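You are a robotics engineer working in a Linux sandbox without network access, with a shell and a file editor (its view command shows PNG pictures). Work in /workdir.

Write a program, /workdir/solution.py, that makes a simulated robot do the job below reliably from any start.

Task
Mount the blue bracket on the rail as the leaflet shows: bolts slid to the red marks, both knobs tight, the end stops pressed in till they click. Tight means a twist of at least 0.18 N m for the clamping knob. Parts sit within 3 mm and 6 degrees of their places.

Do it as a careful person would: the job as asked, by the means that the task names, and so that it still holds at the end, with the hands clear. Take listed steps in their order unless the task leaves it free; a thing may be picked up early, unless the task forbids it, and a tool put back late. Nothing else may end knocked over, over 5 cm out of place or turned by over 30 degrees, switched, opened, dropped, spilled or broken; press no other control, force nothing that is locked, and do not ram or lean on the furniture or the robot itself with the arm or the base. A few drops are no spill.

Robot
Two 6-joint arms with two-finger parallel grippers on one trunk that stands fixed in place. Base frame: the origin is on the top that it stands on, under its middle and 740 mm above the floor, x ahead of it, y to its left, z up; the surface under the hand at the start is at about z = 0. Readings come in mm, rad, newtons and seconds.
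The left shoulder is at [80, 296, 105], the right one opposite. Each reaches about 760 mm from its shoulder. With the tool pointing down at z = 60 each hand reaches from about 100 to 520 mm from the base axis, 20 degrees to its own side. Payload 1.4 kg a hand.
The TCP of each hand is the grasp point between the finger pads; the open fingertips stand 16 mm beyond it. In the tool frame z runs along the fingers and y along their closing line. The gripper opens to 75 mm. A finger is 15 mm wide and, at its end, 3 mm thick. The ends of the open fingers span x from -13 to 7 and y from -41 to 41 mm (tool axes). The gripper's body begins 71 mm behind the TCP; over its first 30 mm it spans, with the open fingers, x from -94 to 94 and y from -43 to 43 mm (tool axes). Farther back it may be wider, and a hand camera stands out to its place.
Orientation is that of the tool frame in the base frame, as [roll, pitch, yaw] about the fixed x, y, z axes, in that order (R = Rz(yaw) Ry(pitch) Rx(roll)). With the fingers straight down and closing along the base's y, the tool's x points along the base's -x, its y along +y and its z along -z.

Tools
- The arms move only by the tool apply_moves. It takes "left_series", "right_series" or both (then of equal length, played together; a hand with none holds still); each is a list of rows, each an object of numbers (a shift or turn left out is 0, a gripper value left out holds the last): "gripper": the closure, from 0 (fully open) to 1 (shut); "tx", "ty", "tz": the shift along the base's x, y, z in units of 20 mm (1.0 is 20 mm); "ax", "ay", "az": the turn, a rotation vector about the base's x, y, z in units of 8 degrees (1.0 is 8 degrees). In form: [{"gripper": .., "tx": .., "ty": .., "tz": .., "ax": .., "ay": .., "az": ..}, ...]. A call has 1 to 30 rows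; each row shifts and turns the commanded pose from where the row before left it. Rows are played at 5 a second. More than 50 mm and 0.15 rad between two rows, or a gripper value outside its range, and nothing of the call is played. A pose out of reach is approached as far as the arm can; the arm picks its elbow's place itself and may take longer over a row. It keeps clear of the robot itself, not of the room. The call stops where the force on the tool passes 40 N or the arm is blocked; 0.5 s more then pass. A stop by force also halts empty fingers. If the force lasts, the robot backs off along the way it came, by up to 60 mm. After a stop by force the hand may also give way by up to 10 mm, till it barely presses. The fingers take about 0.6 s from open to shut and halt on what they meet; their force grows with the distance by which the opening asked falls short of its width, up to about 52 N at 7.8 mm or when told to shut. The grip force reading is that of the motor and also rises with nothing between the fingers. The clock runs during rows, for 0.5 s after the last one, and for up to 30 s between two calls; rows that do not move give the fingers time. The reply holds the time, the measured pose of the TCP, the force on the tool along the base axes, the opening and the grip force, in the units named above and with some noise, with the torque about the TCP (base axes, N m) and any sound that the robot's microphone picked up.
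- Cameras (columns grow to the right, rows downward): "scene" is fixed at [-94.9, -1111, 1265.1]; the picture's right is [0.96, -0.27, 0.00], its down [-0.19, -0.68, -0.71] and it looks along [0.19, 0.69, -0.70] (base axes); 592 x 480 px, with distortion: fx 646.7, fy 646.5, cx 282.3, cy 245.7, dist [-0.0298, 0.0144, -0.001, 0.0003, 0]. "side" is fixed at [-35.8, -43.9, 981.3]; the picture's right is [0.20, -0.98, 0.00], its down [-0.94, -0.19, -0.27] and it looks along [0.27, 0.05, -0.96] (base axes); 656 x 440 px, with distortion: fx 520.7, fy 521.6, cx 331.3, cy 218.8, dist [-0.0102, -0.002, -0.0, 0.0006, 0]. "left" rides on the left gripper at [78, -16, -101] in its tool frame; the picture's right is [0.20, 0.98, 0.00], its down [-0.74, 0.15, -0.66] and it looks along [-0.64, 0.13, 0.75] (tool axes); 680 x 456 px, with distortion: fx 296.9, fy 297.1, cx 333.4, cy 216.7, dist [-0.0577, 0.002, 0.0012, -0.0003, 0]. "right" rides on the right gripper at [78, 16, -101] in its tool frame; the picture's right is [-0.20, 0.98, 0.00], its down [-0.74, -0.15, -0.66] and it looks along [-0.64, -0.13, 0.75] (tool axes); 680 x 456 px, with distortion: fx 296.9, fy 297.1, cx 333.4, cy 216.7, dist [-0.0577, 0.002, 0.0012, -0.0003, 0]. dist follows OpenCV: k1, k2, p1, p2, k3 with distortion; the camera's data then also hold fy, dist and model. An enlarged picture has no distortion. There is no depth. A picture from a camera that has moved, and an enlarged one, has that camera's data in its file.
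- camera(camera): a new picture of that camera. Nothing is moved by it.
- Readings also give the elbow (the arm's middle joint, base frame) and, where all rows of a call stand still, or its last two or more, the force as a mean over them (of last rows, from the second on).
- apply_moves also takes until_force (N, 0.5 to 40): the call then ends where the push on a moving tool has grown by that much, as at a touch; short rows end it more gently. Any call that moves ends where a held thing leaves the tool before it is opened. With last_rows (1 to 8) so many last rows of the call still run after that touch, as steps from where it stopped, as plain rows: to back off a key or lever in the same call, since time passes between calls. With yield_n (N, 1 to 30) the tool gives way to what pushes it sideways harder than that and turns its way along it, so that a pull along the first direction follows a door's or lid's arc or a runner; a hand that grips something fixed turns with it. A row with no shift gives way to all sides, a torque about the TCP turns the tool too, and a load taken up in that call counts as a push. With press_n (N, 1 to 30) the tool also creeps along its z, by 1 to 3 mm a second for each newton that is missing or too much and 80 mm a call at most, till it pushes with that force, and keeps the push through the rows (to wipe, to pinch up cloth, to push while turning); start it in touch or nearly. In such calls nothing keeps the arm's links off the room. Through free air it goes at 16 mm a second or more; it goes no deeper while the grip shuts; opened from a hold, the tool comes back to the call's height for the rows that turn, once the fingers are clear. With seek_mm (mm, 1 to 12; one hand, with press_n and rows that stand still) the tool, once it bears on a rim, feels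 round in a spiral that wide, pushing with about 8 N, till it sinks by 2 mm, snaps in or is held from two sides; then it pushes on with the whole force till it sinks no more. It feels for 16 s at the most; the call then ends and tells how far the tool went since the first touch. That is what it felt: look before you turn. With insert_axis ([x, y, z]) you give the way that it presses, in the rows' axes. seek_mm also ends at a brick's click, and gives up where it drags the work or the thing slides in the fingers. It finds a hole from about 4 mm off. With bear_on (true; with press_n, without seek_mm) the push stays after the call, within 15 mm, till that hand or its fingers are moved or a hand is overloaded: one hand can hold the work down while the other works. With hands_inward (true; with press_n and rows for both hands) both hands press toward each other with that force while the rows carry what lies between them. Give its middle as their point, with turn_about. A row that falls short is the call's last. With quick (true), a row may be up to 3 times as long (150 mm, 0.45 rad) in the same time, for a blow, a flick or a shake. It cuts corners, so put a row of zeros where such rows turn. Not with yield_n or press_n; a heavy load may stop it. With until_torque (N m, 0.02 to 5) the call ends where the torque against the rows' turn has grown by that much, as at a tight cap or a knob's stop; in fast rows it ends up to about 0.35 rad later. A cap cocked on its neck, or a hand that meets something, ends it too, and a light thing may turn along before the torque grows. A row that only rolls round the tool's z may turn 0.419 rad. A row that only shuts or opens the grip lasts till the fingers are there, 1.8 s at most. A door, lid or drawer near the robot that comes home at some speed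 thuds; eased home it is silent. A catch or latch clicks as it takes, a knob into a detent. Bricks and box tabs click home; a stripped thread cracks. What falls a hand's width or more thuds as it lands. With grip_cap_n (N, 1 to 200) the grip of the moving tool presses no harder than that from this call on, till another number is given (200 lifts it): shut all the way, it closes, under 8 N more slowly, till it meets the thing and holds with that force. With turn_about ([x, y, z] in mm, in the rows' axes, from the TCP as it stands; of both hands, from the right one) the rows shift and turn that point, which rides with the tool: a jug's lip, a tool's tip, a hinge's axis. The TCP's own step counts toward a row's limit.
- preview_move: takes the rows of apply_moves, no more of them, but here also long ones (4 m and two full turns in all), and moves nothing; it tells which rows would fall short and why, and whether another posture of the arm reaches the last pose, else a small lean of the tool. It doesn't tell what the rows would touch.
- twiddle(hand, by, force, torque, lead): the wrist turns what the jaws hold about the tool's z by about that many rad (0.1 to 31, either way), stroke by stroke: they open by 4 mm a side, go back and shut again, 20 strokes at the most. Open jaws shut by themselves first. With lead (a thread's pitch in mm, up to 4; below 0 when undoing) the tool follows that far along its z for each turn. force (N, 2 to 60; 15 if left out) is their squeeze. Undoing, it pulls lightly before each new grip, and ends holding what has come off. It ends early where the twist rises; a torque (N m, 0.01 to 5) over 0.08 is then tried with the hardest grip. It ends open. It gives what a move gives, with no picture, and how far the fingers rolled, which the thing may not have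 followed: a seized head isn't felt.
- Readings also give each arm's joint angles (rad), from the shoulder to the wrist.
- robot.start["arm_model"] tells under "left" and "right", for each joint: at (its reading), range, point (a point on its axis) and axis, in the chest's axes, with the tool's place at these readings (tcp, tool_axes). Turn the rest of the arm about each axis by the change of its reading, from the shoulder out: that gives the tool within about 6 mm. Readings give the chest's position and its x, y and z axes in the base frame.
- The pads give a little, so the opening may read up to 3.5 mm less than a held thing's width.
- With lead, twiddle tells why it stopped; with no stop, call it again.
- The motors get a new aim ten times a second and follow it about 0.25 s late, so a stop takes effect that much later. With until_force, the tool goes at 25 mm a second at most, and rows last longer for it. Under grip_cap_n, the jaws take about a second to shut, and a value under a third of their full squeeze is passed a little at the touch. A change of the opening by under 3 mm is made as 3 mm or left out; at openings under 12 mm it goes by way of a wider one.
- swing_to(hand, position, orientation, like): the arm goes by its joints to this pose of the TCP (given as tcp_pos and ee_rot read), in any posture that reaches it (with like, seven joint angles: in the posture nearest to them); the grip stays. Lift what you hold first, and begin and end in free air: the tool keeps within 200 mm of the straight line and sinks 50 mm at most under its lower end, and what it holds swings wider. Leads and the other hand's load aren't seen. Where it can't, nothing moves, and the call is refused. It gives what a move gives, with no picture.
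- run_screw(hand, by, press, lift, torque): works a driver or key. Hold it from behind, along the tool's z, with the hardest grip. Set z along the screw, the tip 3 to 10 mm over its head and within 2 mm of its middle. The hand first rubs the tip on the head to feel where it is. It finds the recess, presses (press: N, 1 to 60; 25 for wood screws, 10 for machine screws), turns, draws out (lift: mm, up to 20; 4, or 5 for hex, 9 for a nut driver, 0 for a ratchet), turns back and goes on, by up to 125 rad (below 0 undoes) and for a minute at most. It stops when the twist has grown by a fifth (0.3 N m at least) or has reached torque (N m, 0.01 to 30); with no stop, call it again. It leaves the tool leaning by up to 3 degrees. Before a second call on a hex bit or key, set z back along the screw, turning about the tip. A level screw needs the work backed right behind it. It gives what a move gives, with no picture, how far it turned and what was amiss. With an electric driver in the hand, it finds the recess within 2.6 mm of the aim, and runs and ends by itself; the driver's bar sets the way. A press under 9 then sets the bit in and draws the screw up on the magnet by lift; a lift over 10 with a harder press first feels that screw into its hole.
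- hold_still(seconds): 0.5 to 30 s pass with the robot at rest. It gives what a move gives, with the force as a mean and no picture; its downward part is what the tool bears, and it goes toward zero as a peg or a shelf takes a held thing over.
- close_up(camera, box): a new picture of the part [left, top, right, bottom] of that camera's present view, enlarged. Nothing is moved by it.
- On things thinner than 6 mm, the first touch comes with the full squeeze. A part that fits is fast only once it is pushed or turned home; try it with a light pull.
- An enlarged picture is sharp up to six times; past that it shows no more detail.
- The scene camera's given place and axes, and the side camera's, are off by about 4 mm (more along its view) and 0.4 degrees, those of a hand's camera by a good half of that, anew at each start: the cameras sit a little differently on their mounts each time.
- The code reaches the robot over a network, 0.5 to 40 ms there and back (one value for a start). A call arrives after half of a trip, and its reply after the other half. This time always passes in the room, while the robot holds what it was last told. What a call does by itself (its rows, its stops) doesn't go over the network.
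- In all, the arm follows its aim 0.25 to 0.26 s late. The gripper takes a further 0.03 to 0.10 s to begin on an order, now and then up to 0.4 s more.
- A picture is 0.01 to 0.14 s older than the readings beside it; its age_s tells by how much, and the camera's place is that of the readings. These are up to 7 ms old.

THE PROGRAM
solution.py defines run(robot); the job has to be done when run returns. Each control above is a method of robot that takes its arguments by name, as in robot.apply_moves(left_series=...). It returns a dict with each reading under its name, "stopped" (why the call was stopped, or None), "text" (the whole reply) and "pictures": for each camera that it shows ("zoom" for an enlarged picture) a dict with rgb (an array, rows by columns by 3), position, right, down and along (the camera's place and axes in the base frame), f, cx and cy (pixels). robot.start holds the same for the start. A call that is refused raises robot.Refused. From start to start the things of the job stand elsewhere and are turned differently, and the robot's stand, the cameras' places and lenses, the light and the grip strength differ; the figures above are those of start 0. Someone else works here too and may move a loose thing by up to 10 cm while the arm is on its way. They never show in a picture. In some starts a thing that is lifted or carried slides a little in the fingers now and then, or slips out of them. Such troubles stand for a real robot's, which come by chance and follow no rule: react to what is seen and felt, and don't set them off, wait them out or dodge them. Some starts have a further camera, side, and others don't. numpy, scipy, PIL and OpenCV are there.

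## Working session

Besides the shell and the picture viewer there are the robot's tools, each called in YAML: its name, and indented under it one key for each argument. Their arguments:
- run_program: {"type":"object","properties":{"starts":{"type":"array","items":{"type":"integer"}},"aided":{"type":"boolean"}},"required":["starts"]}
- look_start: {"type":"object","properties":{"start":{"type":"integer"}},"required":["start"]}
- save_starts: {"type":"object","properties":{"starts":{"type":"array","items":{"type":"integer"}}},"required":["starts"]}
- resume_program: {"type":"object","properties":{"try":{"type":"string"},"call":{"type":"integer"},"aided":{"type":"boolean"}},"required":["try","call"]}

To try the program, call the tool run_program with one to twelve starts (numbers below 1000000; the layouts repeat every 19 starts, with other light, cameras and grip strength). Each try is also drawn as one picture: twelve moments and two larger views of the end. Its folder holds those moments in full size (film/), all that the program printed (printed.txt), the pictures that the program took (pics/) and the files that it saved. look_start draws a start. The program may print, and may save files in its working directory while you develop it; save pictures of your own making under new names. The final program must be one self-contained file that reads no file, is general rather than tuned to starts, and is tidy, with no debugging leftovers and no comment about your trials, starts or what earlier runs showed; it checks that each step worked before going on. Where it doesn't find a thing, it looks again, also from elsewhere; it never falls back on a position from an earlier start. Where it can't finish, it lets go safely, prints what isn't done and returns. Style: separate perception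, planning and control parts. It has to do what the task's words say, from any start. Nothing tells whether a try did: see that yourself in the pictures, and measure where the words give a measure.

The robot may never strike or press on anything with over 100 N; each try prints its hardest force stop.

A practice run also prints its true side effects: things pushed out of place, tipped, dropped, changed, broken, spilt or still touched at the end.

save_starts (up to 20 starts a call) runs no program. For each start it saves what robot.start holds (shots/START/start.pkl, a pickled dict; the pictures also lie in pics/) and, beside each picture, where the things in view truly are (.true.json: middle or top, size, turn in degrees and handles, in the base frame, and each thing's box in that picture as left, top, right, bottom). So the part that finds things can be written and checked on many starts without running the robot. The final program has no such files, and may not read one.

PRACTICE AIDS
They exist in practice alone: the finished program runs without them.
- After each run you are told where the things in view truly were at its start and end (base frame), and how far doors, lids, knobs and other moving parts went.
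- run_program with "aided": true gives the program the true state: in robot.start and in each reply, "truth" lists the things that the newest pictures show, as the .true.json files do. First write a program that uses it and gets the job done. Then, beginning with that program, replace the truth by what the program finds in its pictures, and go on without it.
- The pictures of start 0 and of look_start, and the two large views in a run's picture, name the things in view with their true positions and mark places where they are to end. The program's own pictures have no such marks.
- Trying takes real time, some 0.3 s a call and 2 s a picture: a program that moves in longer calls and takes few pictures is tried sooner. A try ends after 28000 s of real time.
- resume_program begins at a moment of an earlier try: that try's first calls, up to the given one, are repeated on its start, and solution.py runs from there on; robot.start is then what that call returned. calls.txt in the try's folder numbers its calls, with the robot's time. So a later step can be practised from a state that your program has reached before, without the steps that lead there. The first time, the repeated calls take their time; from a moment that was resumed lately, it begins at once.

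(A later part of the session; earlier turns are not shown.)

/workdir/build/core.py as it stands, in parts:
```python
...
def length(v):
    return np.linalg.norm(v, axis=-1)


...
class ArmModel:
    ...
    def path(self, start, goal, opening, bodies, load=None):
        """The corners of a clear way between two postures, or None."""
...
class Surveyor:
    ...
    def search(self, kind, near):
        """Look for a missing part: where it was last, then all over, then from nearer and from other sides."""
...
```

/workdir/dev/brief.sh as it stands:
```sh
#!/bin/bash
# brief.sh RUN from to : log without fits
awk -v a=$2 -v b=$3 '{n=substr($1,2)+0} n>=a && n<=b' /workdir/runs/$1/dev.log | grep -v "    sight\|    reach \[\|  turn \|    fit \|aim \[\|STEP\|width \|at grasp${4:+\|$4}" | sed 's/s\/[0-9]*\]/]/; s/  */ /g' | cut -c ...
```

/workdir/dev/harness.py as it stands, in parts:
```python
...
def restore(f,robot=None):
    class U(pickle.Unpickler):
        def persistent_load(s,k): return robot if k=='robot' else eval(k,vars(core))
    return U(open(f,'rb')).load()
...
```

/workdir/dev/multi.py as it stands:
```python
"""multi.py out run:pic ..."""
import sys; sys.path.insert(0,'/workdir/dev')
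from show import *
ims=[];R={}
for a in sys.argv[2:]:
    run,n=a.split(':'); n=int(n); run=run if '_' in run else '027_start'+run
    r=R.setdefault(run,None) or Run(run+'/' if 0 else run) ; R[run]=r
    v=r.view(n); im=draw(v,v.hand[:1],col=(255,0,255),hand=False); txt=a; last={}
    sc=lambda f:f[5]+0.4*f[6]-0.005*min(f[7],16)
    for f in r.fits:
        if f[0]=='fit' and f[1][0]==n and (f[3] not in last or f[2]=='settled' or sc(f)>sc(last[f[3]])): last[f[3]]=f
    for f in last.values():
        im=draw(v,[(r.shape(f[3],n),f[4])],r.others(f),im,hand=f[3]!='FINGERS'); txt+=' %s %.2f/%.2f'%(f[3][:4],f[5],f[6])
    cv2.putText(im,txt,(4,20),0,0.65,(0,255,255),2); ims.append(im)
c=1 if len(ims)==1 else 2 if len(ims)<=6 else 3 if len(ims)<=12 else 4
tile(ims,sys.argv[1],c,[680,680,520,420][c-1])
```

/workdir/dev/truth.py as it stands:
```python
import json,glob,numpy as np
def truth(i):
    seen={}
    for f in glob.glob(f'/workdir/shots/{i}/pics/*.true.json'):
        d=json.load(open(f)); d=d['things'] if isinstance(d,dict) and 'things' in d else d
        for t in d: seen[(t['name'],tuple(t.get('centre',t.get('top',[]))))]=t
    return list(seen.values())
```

View /workdir/tmp/a.png

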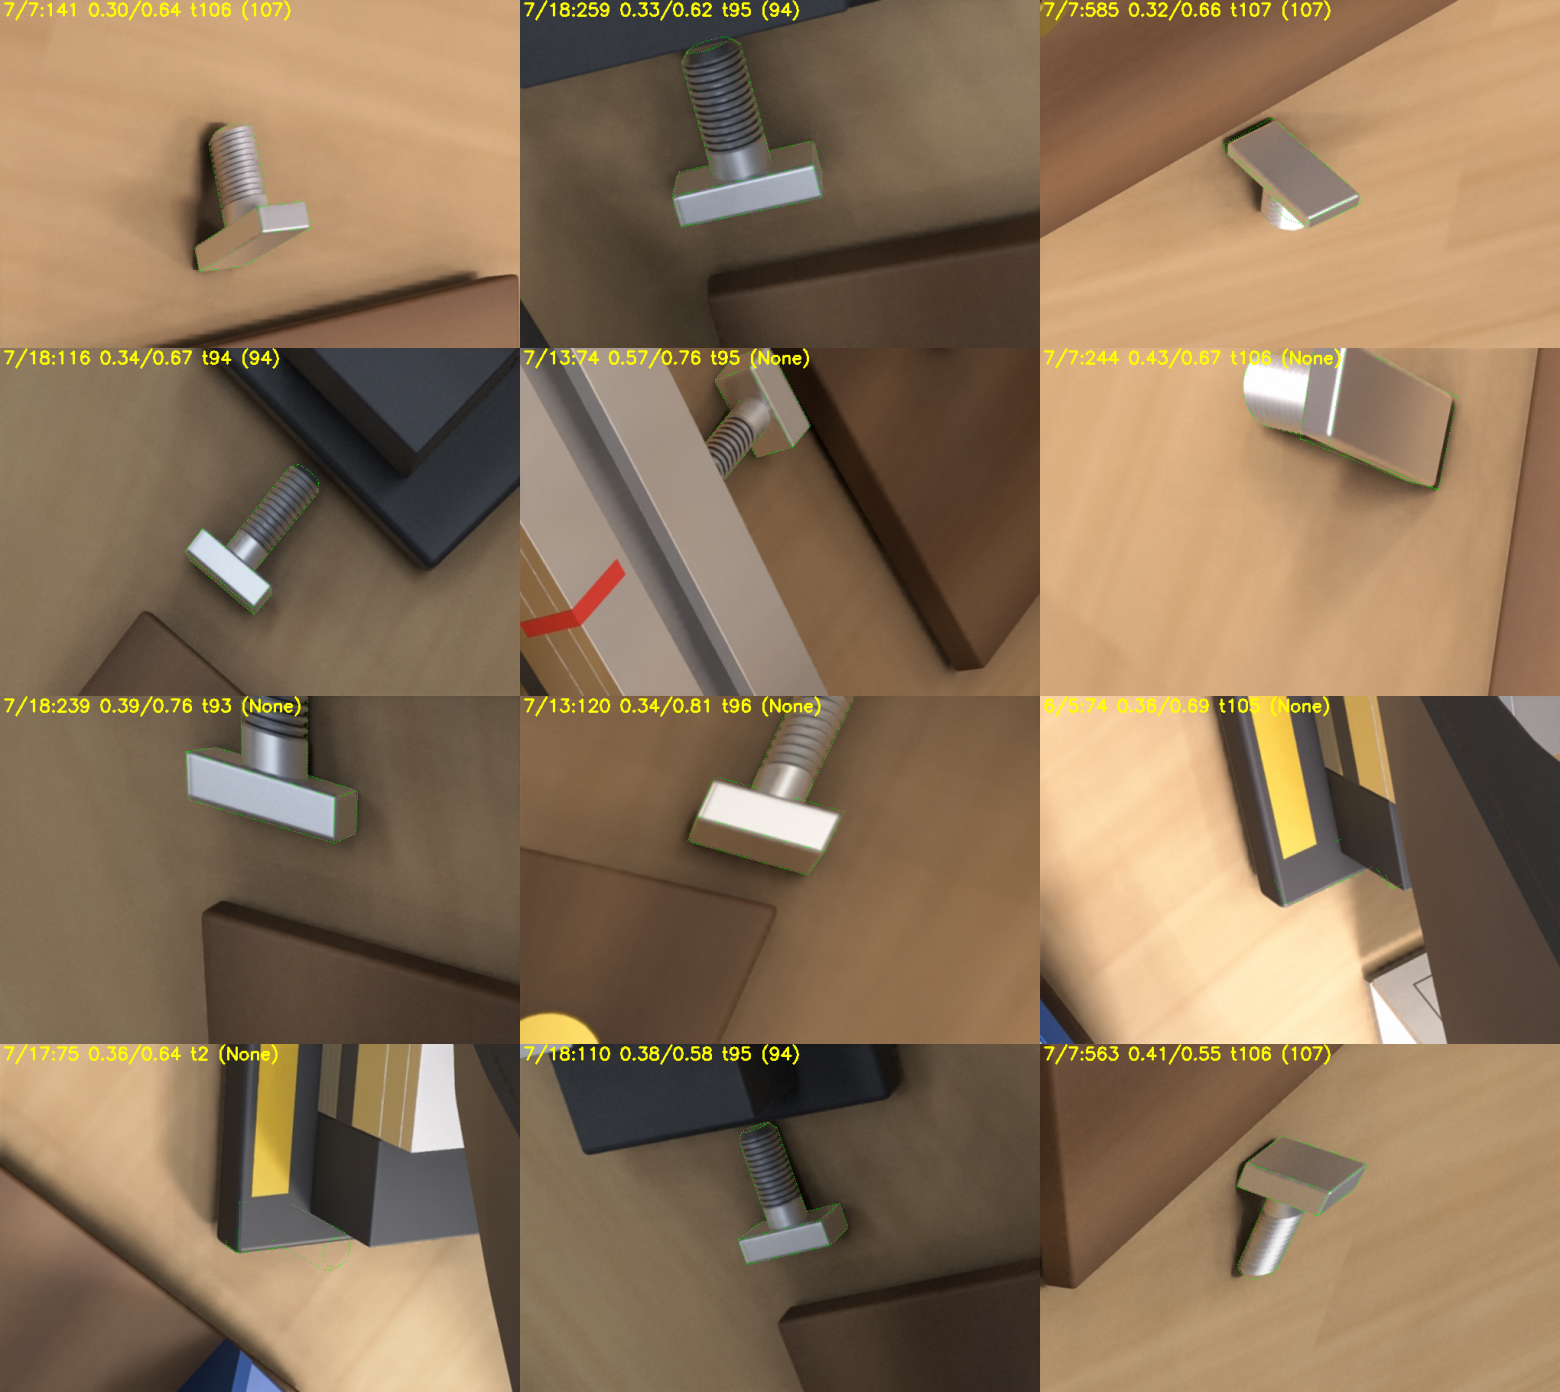

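View /workdir/tmp/b.png

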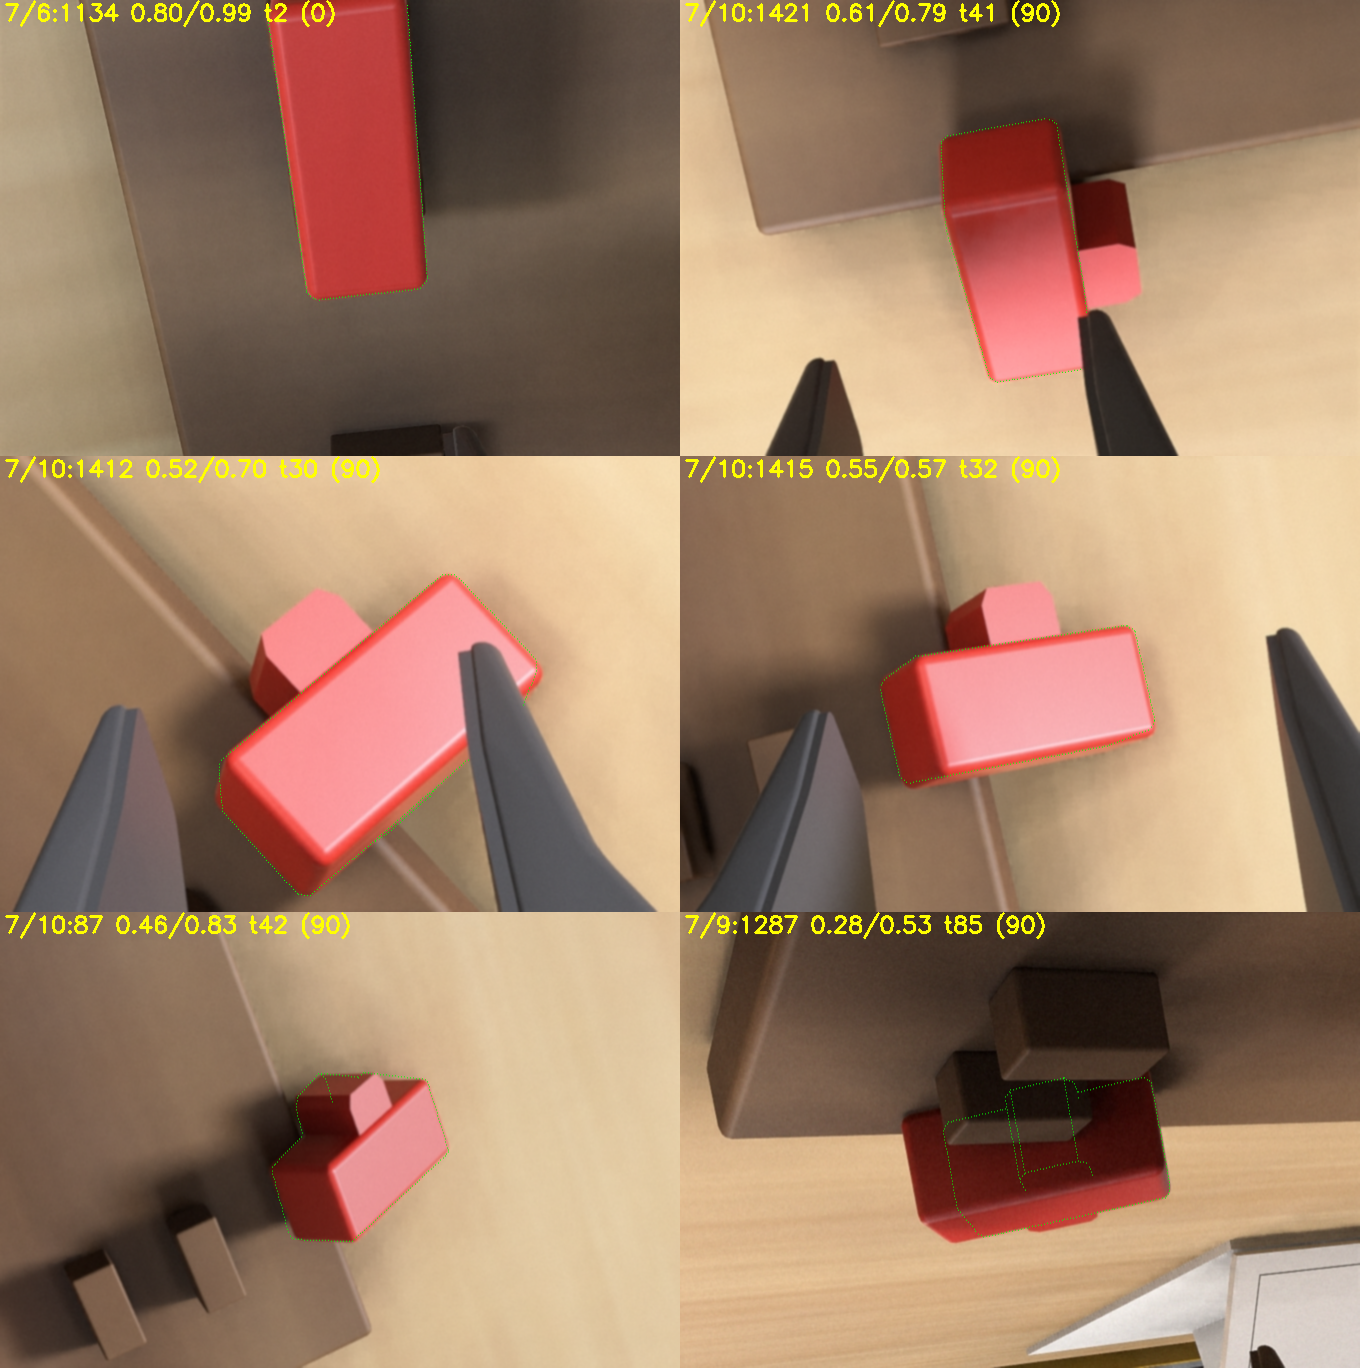

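```bash
cd /workdir && dev/brief.sh 027_start10 1408 1530 "press \|mounted" | head -70; echo; grep -n "TROUBLE" runs/027_start6/dev.log | cut -c1-100 | head -12
```

```text
[1408 2223] DONE knob -1
[1408 2223] plan end stop right 5.5 end 1 lean 34 [ 286.5 -316. 71.7] None
[1412 2233] locate STOP pic 1412 sup 0.36 col 0.80 strain 1.6 score 0.67 [ 288.2 -310.7 15.9] tilt 92.6 0.4s
[1412 2233] settled STOP pic 1412 sup 0.32 col 0.80 strain 2.0 score 0.63 [ 289.4 -311.2 19.5] tilt 90.2 0.0s
[1412 2233] plan end stop right 14.9 end 0 lean 38 [ 288.7 -321.1 68.7] [282.7 165.8 22.1]
[1415 2242] locate STOP pic 1415 sup 0.46 col 0.56 strain 1.5 score 0.68 [ 289.4 -313.6 17.2] tilt 2.8 0.3s
[1415 2242] settled STOP pic 1415 sup 0.42 col 0.53 strain 0.8 score 0.63 [ 288.5 -312.9 11.4] tilt 0.2 0.0s
[1415 2242] plan end stop right 7.2 end 1 lean 7 [ 288.9 -313. 66.4] None
[1418 2248] locate STOP pic 1418 sup 0.52 col 0.75 strain 2.0 score 0.81 [ 286.9 -312.7 13.1] tilt 37.1 0.3s
[1418 2248] settled STOP pic 1418 sup 0.52 col 0.75 strain 2.0 score 0.81 [ 286.9 -312.7 13.1] tilt 37.1 0.0s
[1418 2248] plan end stop right 7.1 end 1 lean 22 [ 292.5 -312.6 66.9] None
[1421 2251] locate STOP pic 1421 sup 0.56 col 0.78 strain 1.2 score 0.87 [ 286.2 -312.1 11.9] tilt 35.6 0.3s
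[1421 2251] settled STOP pic 1421 sup 0.60 col 0.79 strain 1.0 score 0.91 [ 285.4 -311.8 16.8] tilt 40.0 0.0s
[1421 2251] plan end stop right 8.9 end 1 lean 18 [ 290.3 -311.9 70.6] None
[1424 2255] locate STOP pic 1424 sup 0.54 col 0.77 strain 2.4 score 0.84 [ 285.7 -312.4 15.1] tilt 38.0 0.3s
[1424 2255] settled STOP pic 1424 sup 0.58 col 0.78 strain 0.7 score 0.89 [ 284.7 -311.9 20.1] tilt 41.9 0.0s
[1424 2255] plan end stop right 7.3 end 1 lean 19 [ 290. -311.5 73.8] None
[1433 2274] held 1.13 [ -6.3 0. 5.7 -2.1 -207.6 -3. ]
[1437 2284] held 1.06 [-0.1 -0.1 0. 1.3 -3.9 0.8]
[1443 2295] held 1.10 [-0. 0. 0. 0.7 -2.3 0.8]
[1450 2309] held 1.11 [-0. -0. 0. 0.2 -1.2 0.6]
[1452 2312] lowered [78.8 -0.2 54.9]
[1472 2340] ! apply_moves None heard: snap
[1476 2344] DONE end stop 1
[1476 2344] plan end stop right 3.5 end -1 lean 0 [ 187.5 -314.6 79.2] None
[1480 2354] locate STOP pic 1480 sup 0.68 col 0.98 strain 0.1 score 1.07 [ 186. -318. 25.1] tilt 0.6 0.3s
[1480 2354] settled STOP pic 1480 sup 0.67 col 0.98 strain 0.5 score 1.06 [ 185.9 -318.4 24.3] tilt 0.1 0.0s
[1480 2354] plan end stop right 2.0 end -1 lean 0 [ 185.8 -317.4 79.3] None
[1483 2357] locate STOP pic 1483 sup 0.68 col 0.98 strain 0.1 score 1.07 [ 185.9 -318.1 25.1] tilt 0.7 0.3s
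[1483 2357] settled STOP pic 1483 sup 0.67 col 0.98 strain 0.4 score 1.06 [ 185.8 -318.5 24.3] tilt 0.2 0.0s
[1483 2357] plan end stop right 2.0 end -1 lean 0 [ 185.7 -317.4 79.3] None
[1493 2380] held 1.19 [ 0.6 -0.2 -0.4 1.4 4.5 4. ]
[1497 2391] held 1.04 [-0.2 -0. 0.6 1.5 -5.3 -6.1]
[1504 2404] held 1.07 [-0.2 -0.1 0.2 2.1 0.2 5.7]
[1508 2410] held 1.06 [-0.1 -0.1 0.2 1.8 0.5 1. ]
[1510 2413] lowered [-76.4 0.7 50.7]
[1529 2441] slid [ 1.6 0.4 2.4 1.9 -5.4 8. ] [-1.6 -0.6 0. ]

359:[405 735s/940] TROUBLE the fingers missed the washer
373:[431 782s/980] TROUBLE the fingers missed the washer
1063:[1112 1756s/2565] TROUBLE the fingers missed the end stop
1126:[1184 1887s/2708] TROUBLE no way to take the end stop
1132:[1201 1925s/2741] TROUBLE no way to take the end stop
1138:[1214 1951s/2767] TROUBLE no way to take the end stop
1144:[1227 1978s/2797] TROUBLE no way to take the end stop
1150:[1240 2005s/2822] TROUBLE no way to take the end stop
1156:[1253 2032s/2848] TROUBLE no way to take the end stop
1162:[1266 2058s/2880] TROUBLE no way to take the end stop
1168:[1279 2086s/2908] TROUBLE no way to take the end stop
1174:[1292 2113s/2938] TROUBLE no way to take the end stop
```

```bash
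cd /workdir && python dev/multi.py tmp/a.png 10:1424 10:1433 10:1437 10:1450 2>&1 | tail -2; awk '{n=substr($1,2)+0} n>=385 && n<=445' runs/027_start6/dev.log | grep -v "    sight" | sed 's/s\/[0-9]*\]/]/; s/  */ /g' | cut -c1-150; echo ....;  awk '{n=substr($1,2)+0} n>=1090 && n<=1185' runs/027_start6/dev.log | grep -v "    sight" | sed 's/s\/[0-9]*\]/]/; s/  */ /g' | cut -c1-150; python - <<'EOF'
import sys; sys.path.insert(0,'/workdir/dev')
from truth import truth
for t in truth(6):
    if 'centre' in t: print(t['name'],t['centre'],t.get('yaw'),t.get('tilt'))
EOF
```

```text
[386 696] reach [-0.8, 0.17, 0.71] [ 1.6 -4. -1.6 13.7 -1.5 6.4]
[392 705] locate WASHER pic 392 sup 0.57 col 0.83 strain 0.4 score 0.90 [118.5 18.3 3.9] tilt 2.4 0.1s
[392 705] settled WASHER pic 392 sup 0.56 col 0.82 strain 2.4 score 0.87 [119.2 18. 2.6] tilt 0.2 0.0s
[392 705] STEP [('washer', -1)] 
[392 705] plan washer right 4.8 end -1 lean 0 [118.2 18.3 56.6] None
[396 719] locate WASHER pic 396 sup 0.60 col 0.83 strain 0.4 score 0.92 [120.4 20.2 4.4] tilt 2.3 0.1s
[396 719] settled WASHER pic 396 sup 0.59 col 0.83 strain 3.1 score 0.90 [121.3 19.9 2.6] tilt 0.3 0.0s
[396 719] plan washer right 3.3 end -1 lean 0 [120.3 20.1 56.6] None
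[399 722] locate WASHER pic 399 sup 0.59 col 0.83 strain 0.4 score 0.92 [119.7 20.2 4.2] tilt 2.2 0.1s
[399 722] settled WASHER pic 399 sup 0.58 col 0.82 strain 2.5 score 0.89 [120.5 19.8 2.6] tilt 0.2 0.0s
[399 722] plan washer right 3.3 end -1 lean 0 [119.4 20.1 56.6] None
[402 729] reach [-5.18, -4.65, 3.08] [ 6.5 -14.6 -7.3 16.3 10.2 6.9]
[403 731] reach [-1.8, -0.08, 2.31] [ 5.7 -11.7 -18.1 33.6 -0.1 7.3]
[404 734] reach [-0.77, 0.33, 2.01] [ 4.2 -17.9 -15.5 32.1 -7.2 5.8]
[404 734] at grasp [-0.8 0.3 2. 9. 5.6 0.2]
[405 735] width 0.0 24.0
[405 735] TROUBLE the fingers missed the washer
[405 735] STEP [('washer', -1)] troubled
[424 770] locate WASHER pic 424 sup 0.55 col 0.79 strain 1.8 score 0.86 [123.9 18.2 7.3] tilt 3.2 0.0s
[424 770] settled WASHER pic 424 sup 0.52 col 0.77 strain 0.8 score 0.82 [124.2 19.9 2.2] tilt 0.1 0.0s
[424 770] STEP [('washer', -1)] 
[424 770] plan washer right 5.0 end -1 lean 0 [123.2 20.1 56.6] None
[427 774] locate WASHER pic 427 sup 0.57 col 0.82 strain 0.5 score 0.90 [123.5 23.7 4.4] tilt 2.1 0.1s
[427 774] settled WASHER pic 427 sup 0.56 col 0.81 strain 2.7 score 0.87 [124.3 23.4 2.6] tilt 0.2 0.0s
[427 774] plan washer right 3.3 end -1 lean 0 [123.3 23.6 56.6] None
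[430 781] reach [-0.34, -0.73, 1.42] [-0.9 -4. 1.8 1.2 -2. -1.1]
[430 781] at grasp [-0.3 -0.7 1.4 2.5 2.1 0.2]
[431 782] width 0.0 24.0
[431 782] TROUBLE the fingers missed the washer
[431 782] STEP [('washer', -1)] troubled
....
[1090 1724] turn -33 [0.7, 1.2, 62.9] aim -0.4 trim -0.9 twist 0.13 30.2
[1091 1725] turn -44 [-0.8, 0.5, 63.1] aim -0.5 trim -0.7 twist 0.15 30.2
[1092 1726] turn -56 [-0.7, 1.0, 62.9] aim -0.6 trim -0.7 twist 0.11 30.2
[1093 1728] turn -67 [-0.9, 0.8, 63.0] aim -0.7 trim -0.6 twist 0.11 30.2
[1094 1729] turn -79 [-1.1, 0.9, 63.3] aim -0.9 trim -0.5 twist 0.13 30.2
[1095 1730] turn -90 [-1.2, 0.5, 63.1] aim -1.0 trim -0.3 twist 0.17 30.2
[1096 1731] turn -96 [-1.3, 0.5, 63.1] aim -1.1 trim -0.2 twist 0.23 30.2
[1097 1732] turn -101 [-1.4, 0.8, 63.2] aim -1.1 trim -0.1 twist 0.26 30.2
[1098 1733] turn -106 [-1.7, 0.4, 62.6] aim -1.2 trim 0.2 twist 0.33 30.2
[1099 1734] turn -111 [-1.6, 1.8, 62.7] aim -1.2 trim 0.4 twist 0.41 30.2
[1103 1736] mounted knob -1 0.79 [ 0.2 -0.2 0.2 0.2 2.9 712. ]
[1104 1740] DONE knob -1
[1104 1740] STEP [('end stop', -1)] 
[1104 1740] plan end stop right 3.4 end 1 lean 0 [ 298.3 -416.6 79.2] None
[1107 1746] locate STOP pic 1107 sup 0.74 col 0.98 strain 0.2 score 1.13 [ 298.8 -419.1 26.1] tilt 0.8 0.3s
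[1107 1746] settled STOP pic 1107 sup 0.73 col 0.97 strain 1.9 score 1.11 [ 298.7 -419.8 24.6] tilt 0.2 0.0s
[1107 1746] plan end stop right 1.9 end 1 lean 0 [ 298.6 -418.9 79.6] None
[1110 1752] reach [0.57, -6.76, 4.65] [-15.3 -25.5 -2.1 11.2 -5.9 17.6]
[1111 1755] reach [-0.41, -0.85, 0.26] [-15. -25.8 -2.8 11.9 -2.7 16.5]
[1111 1755] at grasp [-0.4 -0.8 0.3 -5.7 2.6 2.5]
[1112 1756] width 20.9 32.0
[1112 1756] TROUBLE the fingers missed the end stop
[1112 1756] STEP [('end stop', -1)] troubled
[1130 1790] locate STOP pic 1130 sup 0.64 col 0.97 strain 2.0 score 1.02 [ 300.2 -420.5 30.1] tilt 88.6 0.3s
[1130 1790] settled STOP pic 1130 sup 0.61 col 0.97 strain 1.3 score 0.99 [ 300.1 -420.4 29.3] tilt 89.7 0.0s
[1130 1790] STEP [('end stop', -1)] 
[1130 1790] plan end stop right 3.5 end 1 lean 0 [ 236.7 -417.6 79.1] None
[1134 1798] locate STOP pic 1134 sup 0.80 col 0.99 strain 0.6 score 1.19 [ 220.8 -412.5 26.8] tilt 1.3 0.3s
[1134 1798] settled STOP pic 1134 sup 0.79 col 0.98 strain 2.0 score 1.17 [ 221.7 -412.6 24.7] tilt 0.0 0.0s
[1134 1798] plan end stop right 1.9 end 1 lean 0 [ 220.7 -412.5 79.7] None
[1137 1802] locate STOP pic 1137 sup 0.75 col 0.97 strain 0.5 score 1.13 [ 220.8 -413.4 25.8] tilt 0.5 0.3s
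[1137 1802] settled STOP pic 1137 sup 0.75 col 0.97 strain 1.7 score 1.13 [ 221.4 -413.6 24.6] tilt 0.2 0.0s
[1137 1802] plan end stop right 1.9 end 1 lean 0 [ 220.4 -413.6 79.6] None
[1140 1808] reach [0.3, -1.56, 0.41] [-5. 7.5 -7.9 6. -2. -2.5]
[1141 1811] reach [0.1, 0.15, 0.87] [-6.3 6.5 -9. 7.8 -4.7 -4.3]
[1141 1811] at grasp [ 0.1 0.2 0.9 4.7 -3. 0.9]
[1142 1812] width 13.0 14.0
[1144 1818] reach [0.13, 0.23, 0.26] [ -6.8 8.5 -11.1 9.9 -5.7 -3.1]
[1145 1818] held 1.08 [-0.1 -0. -0.1 0.4 -0.8 -6.6]
[1147 1825] reach [0.43, -2.52, 1.98] [-11.9 0.9 -8. 13.7 -6.7 -7.1]
[1148 1828] reach [-1.26, 0.49, -0.9] [-9.6 -2.4 -1.7 8. -7.9 -7.4]
[1149 1828] held 1.19 [ 0.1 -0. -0.3 -0.5 -5.5 5.1]
[1150 1828] aim [ 1.7 1. -28.8 11.8 -5.4 3.9]
[1152 1833] reach [0.44, -0.52, 0.43] [-9.8 -3.3 -1.3 8. -6.6 -7.8]
[1153 1835] reach [-0.41, -0.4, 0.94] [-9.4 -3.8 -2.6 10.8 -5.8 -6.5]
[1154 1838] reach [0.32, -0.46, -0.36] [-10.6 -4.4 -1.2 9.6 -6.8 -6.6]
[1155 1841] reach [0.06, -0.95, -0.52] [-11.2 -5.4 1.3 8.6 -6.8 -9.1]
[1156 1844] reach [0.58, -0.36, -0.93] [-12.1 -4.5 2.4 7.2 -6.7 -11.3]
[1157 1846] reach [-0.08, 0.19, -0.48] [-11.7 -4.7 3.3 6. -6.2 -10.2]
[1158 1846] held 1.18 [-0. 0. -0. -0.7 -0.7 0. ]
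[1159 1846] aim [0.1 0.2 0.2 0.7 1.7 1.6]
[1160 1849] lowered [77.6 -0.5 54.6]
[1163 1854] STEP [('end stop', -1)] 
[1165 1854] mounted end stop 1 1.05 [ 0.3 -0.5 0.6 5.1 1. -1.7]
[1171 1870] mounted end stop 1 0.97 [ 0.1 0.7 1.4 -0.6 -4.3 -1.6]
[1171 1870] aim [ 2. 2. -35.1 -12.8 -12.1 8.4]
[1173 1875] reach [-0.05, -1.7, 1.52] [-2.2 -3.2 -7.1 15. -6.1 4.8]
[1174 1878] reach [-0.51, -0.3, 1.01] [ -1.5 -2. -11.1 19. -6.6 4.8]
[1176 1878] mounted end stop 1 1.02 [ 0.1 0.8 0.9 0.2 -5.6 -1. ]
[1176 1878] aim [ 0.4 -0. -1.7 -0.9 -2.2 1. ]
[1178 1880] press 6.0 [ 2.9 1. 3.9 -2.9 -5. -0. ] [0. 0. 0. 2.3 4. 0. ] [ 1. -0.5 8.3]
[1179 1881] press 9.0 [ 4. 2.7 3.1 -2. -5. 1.9] [ 0. 0. 0. 3.9 8. -1.5] [-0.1 -0.3 12.8]
[1180 1882] ! apply_moves None heard: snap
[1180 1882] press 12.0 [ 3.3 3.1 8.1 -5.2 -5.1 -0.9] [ 0. 0. 0. 8. 12.1 -0.8] [-1. -0.5 14.4]
[1182 1887] STEP [('end stop', -1)] 
[1184 1887] mounted end stop 1 1.03 [ 0.1 0.5 -0.3 0.1 -6. -1.4]
[1184 1887] DONE end stop 1
[1184 1887] STEP [('end stop', -1)] 
[1184 1887] TROUBLE no way to take the end stop
[1184 1887] STEP [('end stop', -1)] troubled
slotted rail [268.0, -78.0, 27.0] 149.0 0
angle bracket [332.0, -296.0, 35.0] -134.0 12
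short slot bolt [247.0, 306.0, 6.0] -49.0 94
gold washer [236.0, 180.0, 23.0] -74.0 0
short slot bolt [202.0, 232.0, 28.0] -101.0 0
gold washer [255.0, 113.0, 23.0] -74.0 0
clamping knob [225.0, -271.0, 24.0] -90.0 0
end stop [237.0, -415.0, 24.0] -90.0 0
clamping knob [227.0, -354.0, 24.0] -81.0 0
end stop [297.0, -415.0, 24.0] -90.0 0
bracket board [265.0, -340.0, 10.0] -90.0 0
short bolt board [268.0, 179.0, 12.0] -74.0 0
rail leaflet [555.0, -87.0, 133.0] -84.0 0
```

View /workdir/tmp/a.png

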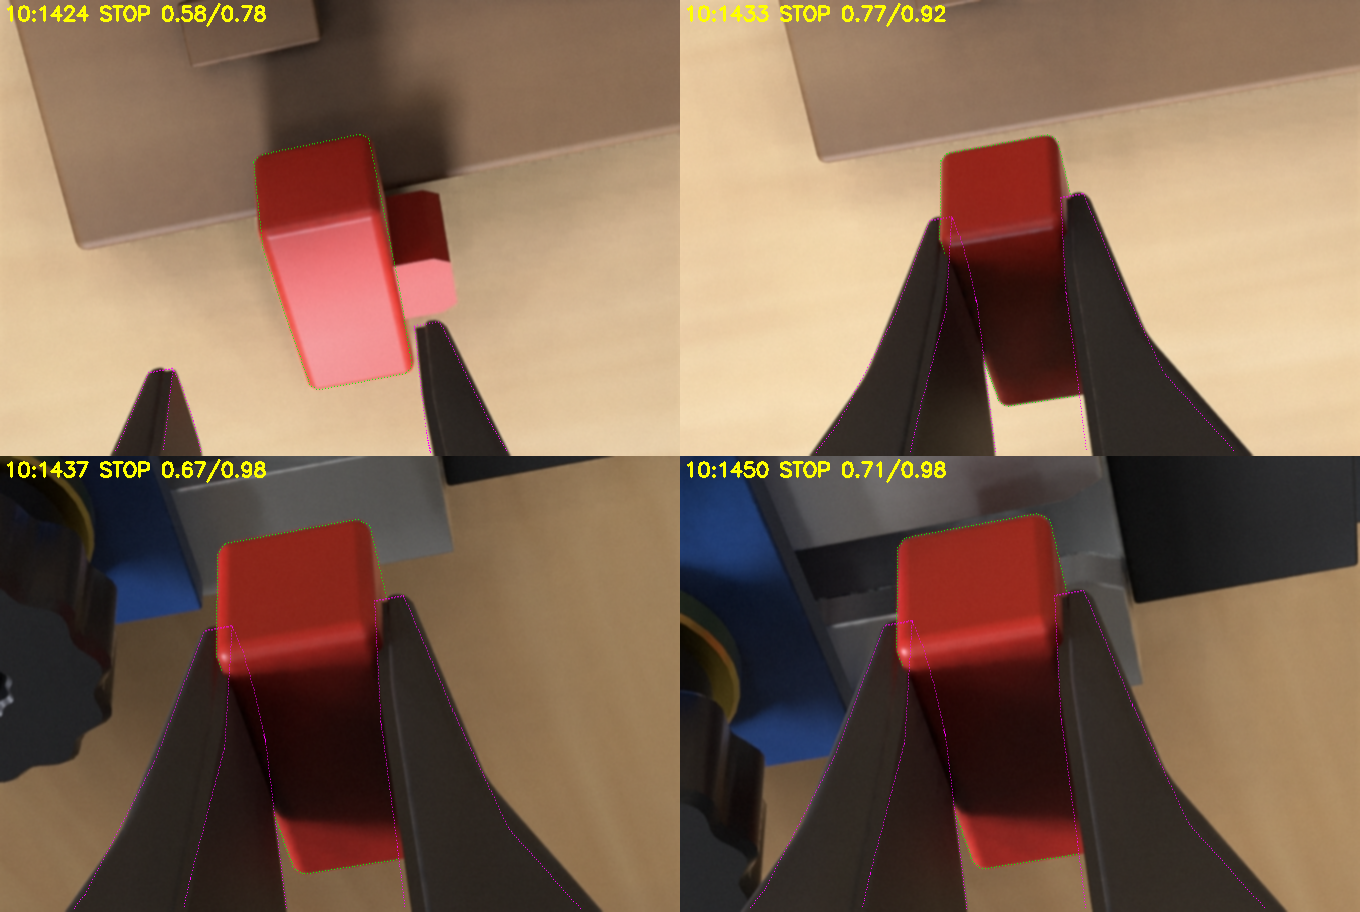

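```bash
cd /workdir && cat dev/calls.py; python dev/calls.py 027_start6 1101 1113 | cut -c1-200; python - <<'EOF'
import sys,re; sys.path.insert(0,'/workdir/dev')
from show import *
for st,ns in (('027_start6',(1104,)),):
    j=restore('/workdir/runs/%s/step1104.pkl'%st)
    for a in j.arms: print(a.side,'sag',a.sag*1000,'empty',a.empty_sag*1000,'cmd-read',(a.command-a.reading)*1000)
# first reach after each take
for d in sorted(glob.glob('/workdir/runs/027*')):
    L=open(d+'/dev.log').read().split('\n'); out=[]
    for i,l in enumerate(L):
        if 'at grasp' in l:
            k=i-1
            while 'reach [' in L[k-1]: k-=1
            v=np.array(eval(re.search(r'reach (\[.*?\])',L[k])[1])); kind=re.search(r'plan (\w+)',L[k-1])
            out.append('%s%.1f/%.1f'%(kind[1][0] if kind else '?',length(v[:2]),v[2]))
    print(d[-7:],' '.join(out))
EOF
```

```text
import sys,pickle,glob; sys.path[:0]=['/workdir/dev']
from harness import *
run=glob.glob('/workdir/runs/%s*'%sys.argv[1])[0]; a,b=int(sys.argv[2]),int(sys.argv[3])
calls,fits=pickle.load(open(run+'/spy.pkl','rb'))
np.set_printoptions(precision=2)
for n,name,k,r in calls:
    if a<=n<=b and name=='apply_moves':
        s='left' if 'left_series' in k else 'right'
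        print(n,s,len(k[s+'_series']),np.array(r[s+'_tcp_pos']),np.array(r[s+'_joint angles'])[[0,1,3,4,5,6]],'w',r[s+'_width'],'F',np.array(r[s+'_wrist_force']),'Tz',r[s+'_ft_torque'][2])
        if len(sys.argv)>4: print('    ',[l for l in r['text'].split('\n') if not l.startswith(('left_','right_','clock','chest'))])
1101 right 1 [ 307.3 -114.4   98.6] [0.62 0.41 1.46 1.38 1.57 0.11] w 37.1 F [0.9 1.4 1.6] Tz -0.03
1104 right 13 [ 303.9 -117.9  134.1] [0.62 0.27 1.47 1.37 1.56 0.11] w 37.1 F [-0.6 -1.6 -2.3] Tz -0.04
1105 right 1 [ 304.1 -117.7  134.3] [0.62 0.27 1.47 1.37 1.56 0.11] w 44.1 F [-0.6 -1.  -2.7] Tz -0.02
1106 right 24 [ 293.1 -402.7   79.5] [-0.54  0.15  1.86  1.26  1.6   1.  ] w 44.1 F [-0.9  0.  -1. ] Tz -0.05
1108 right 1 [ 293.2 -402.4   79.6] [-0.54  0.15  1.86  1.26  1.6   1.  ] w 44.1 F [ 0.3 -0.3 -0.8] Tz -0.02
1109 right 11 [ 302.7 -402.6   39.7] [-0.54  0.2   1.96  1.08  1.57  1.01] w 44.4 F [ 2.3  0.2 -0.9] Tz -0.03
1110 right 11 [ 299.9 -405.6   42.1] [-0.55  0.2   1.96  1.09  1.58  1.  ] w 44.1 F [ 0.7 -0.8  0.7] Tz -0.01
1111 right 11 [ 298.6 -400.2   38.4] [-0.53  0.21  1.96  1.1   1.59  1.01] w 44.1 F [-0.1  0.2  0.1] Tz 0.03
1112 right 1 [ 298.3 -400.1   38.6] [-0.53  0.21  1.96  1.1   1.59  1.01] w 20.9 F [-1.   1.5  0.1] Tz -0.05
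1113 right 1 [ 297.9 -399.9   38.9] [-0.53  0.21  1.96  1.1   1.59  1.01] w 29.0 F [ 1.1 -1.1 -0.5] Tz 0.01
left sag [-2.  -4.1 -0.4 13.3 -3.5  6.3] empty [-2.  -4.1 -0.4 13.3 -3.5  6.3] cmd-read [  2.2 -17.3  24.  -14.  -16.5   3.1]
right sag [  1.9 -15.2   4.1  14.4  -4.1  30.6] empty [  1.9 -15.2   4.1  14.4  -4.1  30.6] cmd-read [  1.2  24.7 -21.   -6.9   7.7 -33. ]
_start1 b0.5/4.9 b5.9/-7.4 b0.4/2.7 b0.6/-3.7 b0.5/1.5 b0.6/1.4 b2.4/-0.9 b1.0/1.3 w0.9/0.3 w1.3/1.0 k2.3/-3.1 k0.9/-0.7 e1.0/0.0 e2.0/0.8 e2.8/0.1
start10 b1.0/1.4 b0.2/1.9 b1.2/-0.1 b1.4/1.9 b1.6/2.0 b1.5/2.0 b1.0/0.6 b2.1/-3.1 w0.4/1.7 w0.2/-0.4 k2.5/-1.8 k3.5/0.9 e7.1/5.6 e9.0/2.4
start12 b2.3/0.3 b1.9/0.5 b1.3/1.7 b0.7/0.6 b1.9/1.2 w2.3/-0.4 w1.0/3.1 k1.5/-0.1 k1.4/0.3 e4.0/-0.1 e4.3/-0.9
start13 b1.2/3.2 b0.6/1.3 b1.2/1.7 b0.7/0.5 b1.3/1.9 b1.0/1.8 b0.4/2.0 b0.8/2.1 b0.6/0.2 w0.9/-2.6 w0.8/1.1
start15 b1.8/0.1 b1.5/0.4
start17 b0.4/-0.0 b1.6/-0.6 b1.5/1.0 w1.7/-0.2 w1.8/-0.5
start18 b2.1/0.3 b2.1/1.5 b0.6/-1.1 b1.5/-3.0 b0.9/2.2 b1.2/3.8 b7.6/-1.6 b0.8/1.6 b0.7/0.5 b5.8/2.4 b9.4/-8.4 b1.5/-0.4 w1.3/0.8 w1.7/-0.2 k1.1/-0.7 k1.7/0.6 e1.3/2.2 e3.1/1.8
_start2 b0.5/2.0 b1.6/2.5 b1.9/-2.3
_start6 b2.8/-1.8 b0.9/2.0 b0.6/0.0 b3.8/2.6 w1.9/-0.1 w0.9/0.4 w7.0/3.1 w0.8/1.4 w0.4/1.0 k2.6/0.9 k2.8/0.1 e6.8/4.7 e1.6/0.4
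_start7 b2.0/1.7 b1.2/1.5 b1.7/1.9
_start8 b1.6/0.7 b0.6/-1.3 b0.7/1.7 b0.8/0.5 w3.2/2.0 w1.8/-1.6 k4.6/1.9 k4.1/2.5 k1.9/1.4 k3.9/-3.8 e2.5/0.8 e6.6/3.9 e2.3/3.5 e3.9/-0.1
_start9 b1.4/1.2 b1.2/-0.0 b0.5/2.4 b1.4/1.9 w1.4/-2.3 w1.3/-2.6 k2.2/0.6 k1.1/0.3 e1.3/1.6 e0.7/2.1 e7.0/-0.7
```

```bash
cd /workdir && python dev/multi.py tmp/a.png 6:1107 6:1129 6:1130 6:1133 2>&1 | tail -2; grep -v "^$" runs/027_start6/printed.txt | tail -3; ls runs/027_start6 | grep -v step
```

```text
                                         ~~~~~~~^^^
KeyError: 1133
Trouble: no way to take the end stop
Trouble: no way to take the end stop
undone [('end stop', -1)]
calls.txt
dev.log
end.pkl
film
film.png
pics
printed.txt
solution.py
spy.pkl
```

View /workdir/tmp/a.png

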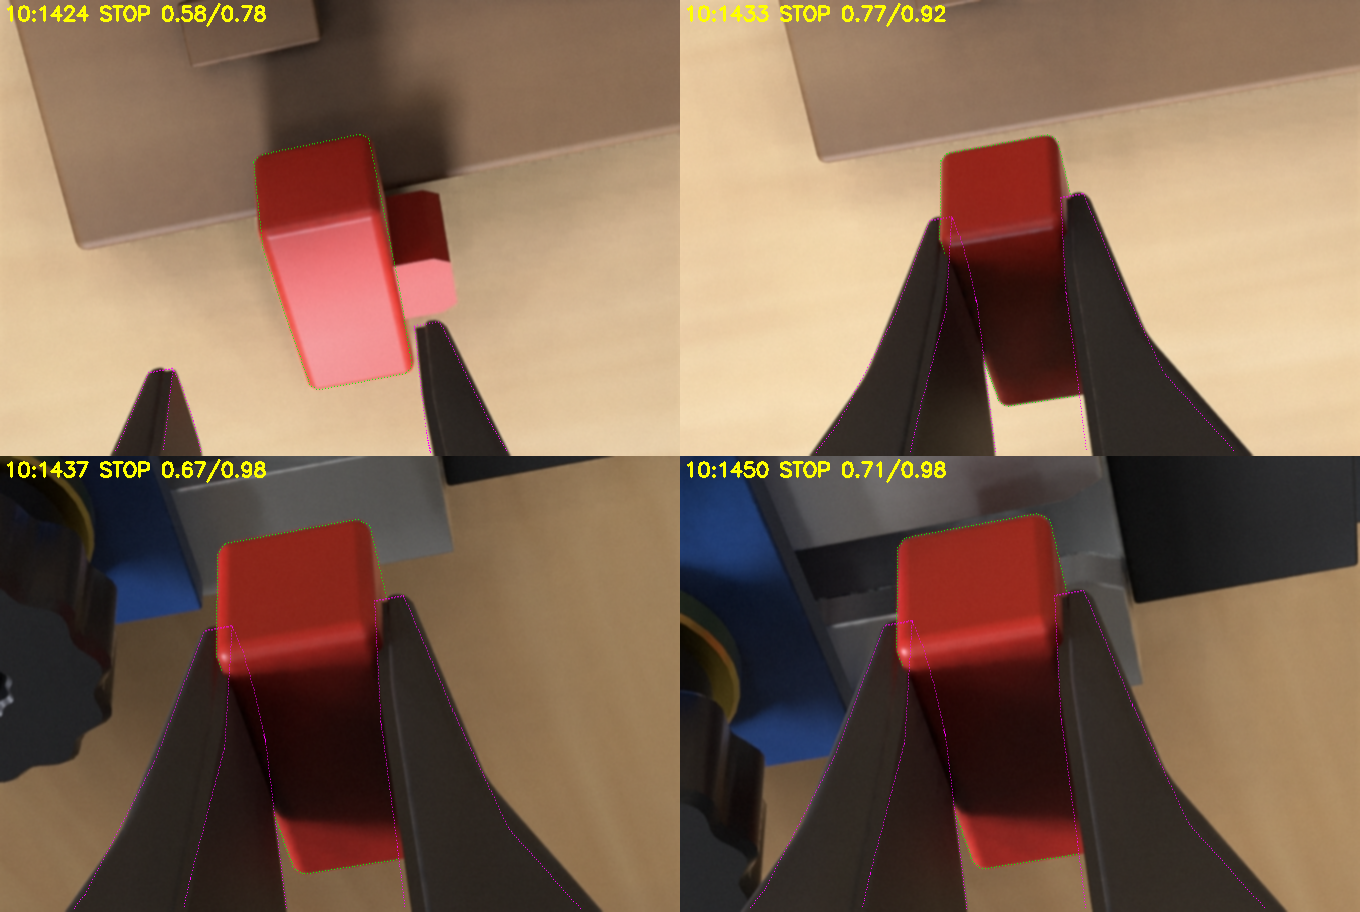

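```bash
cd /workdir && python dev/multi.py tmp/b.png 6:1107 6:1130 2>&1 | tail -2
```

```text
(no output)
```

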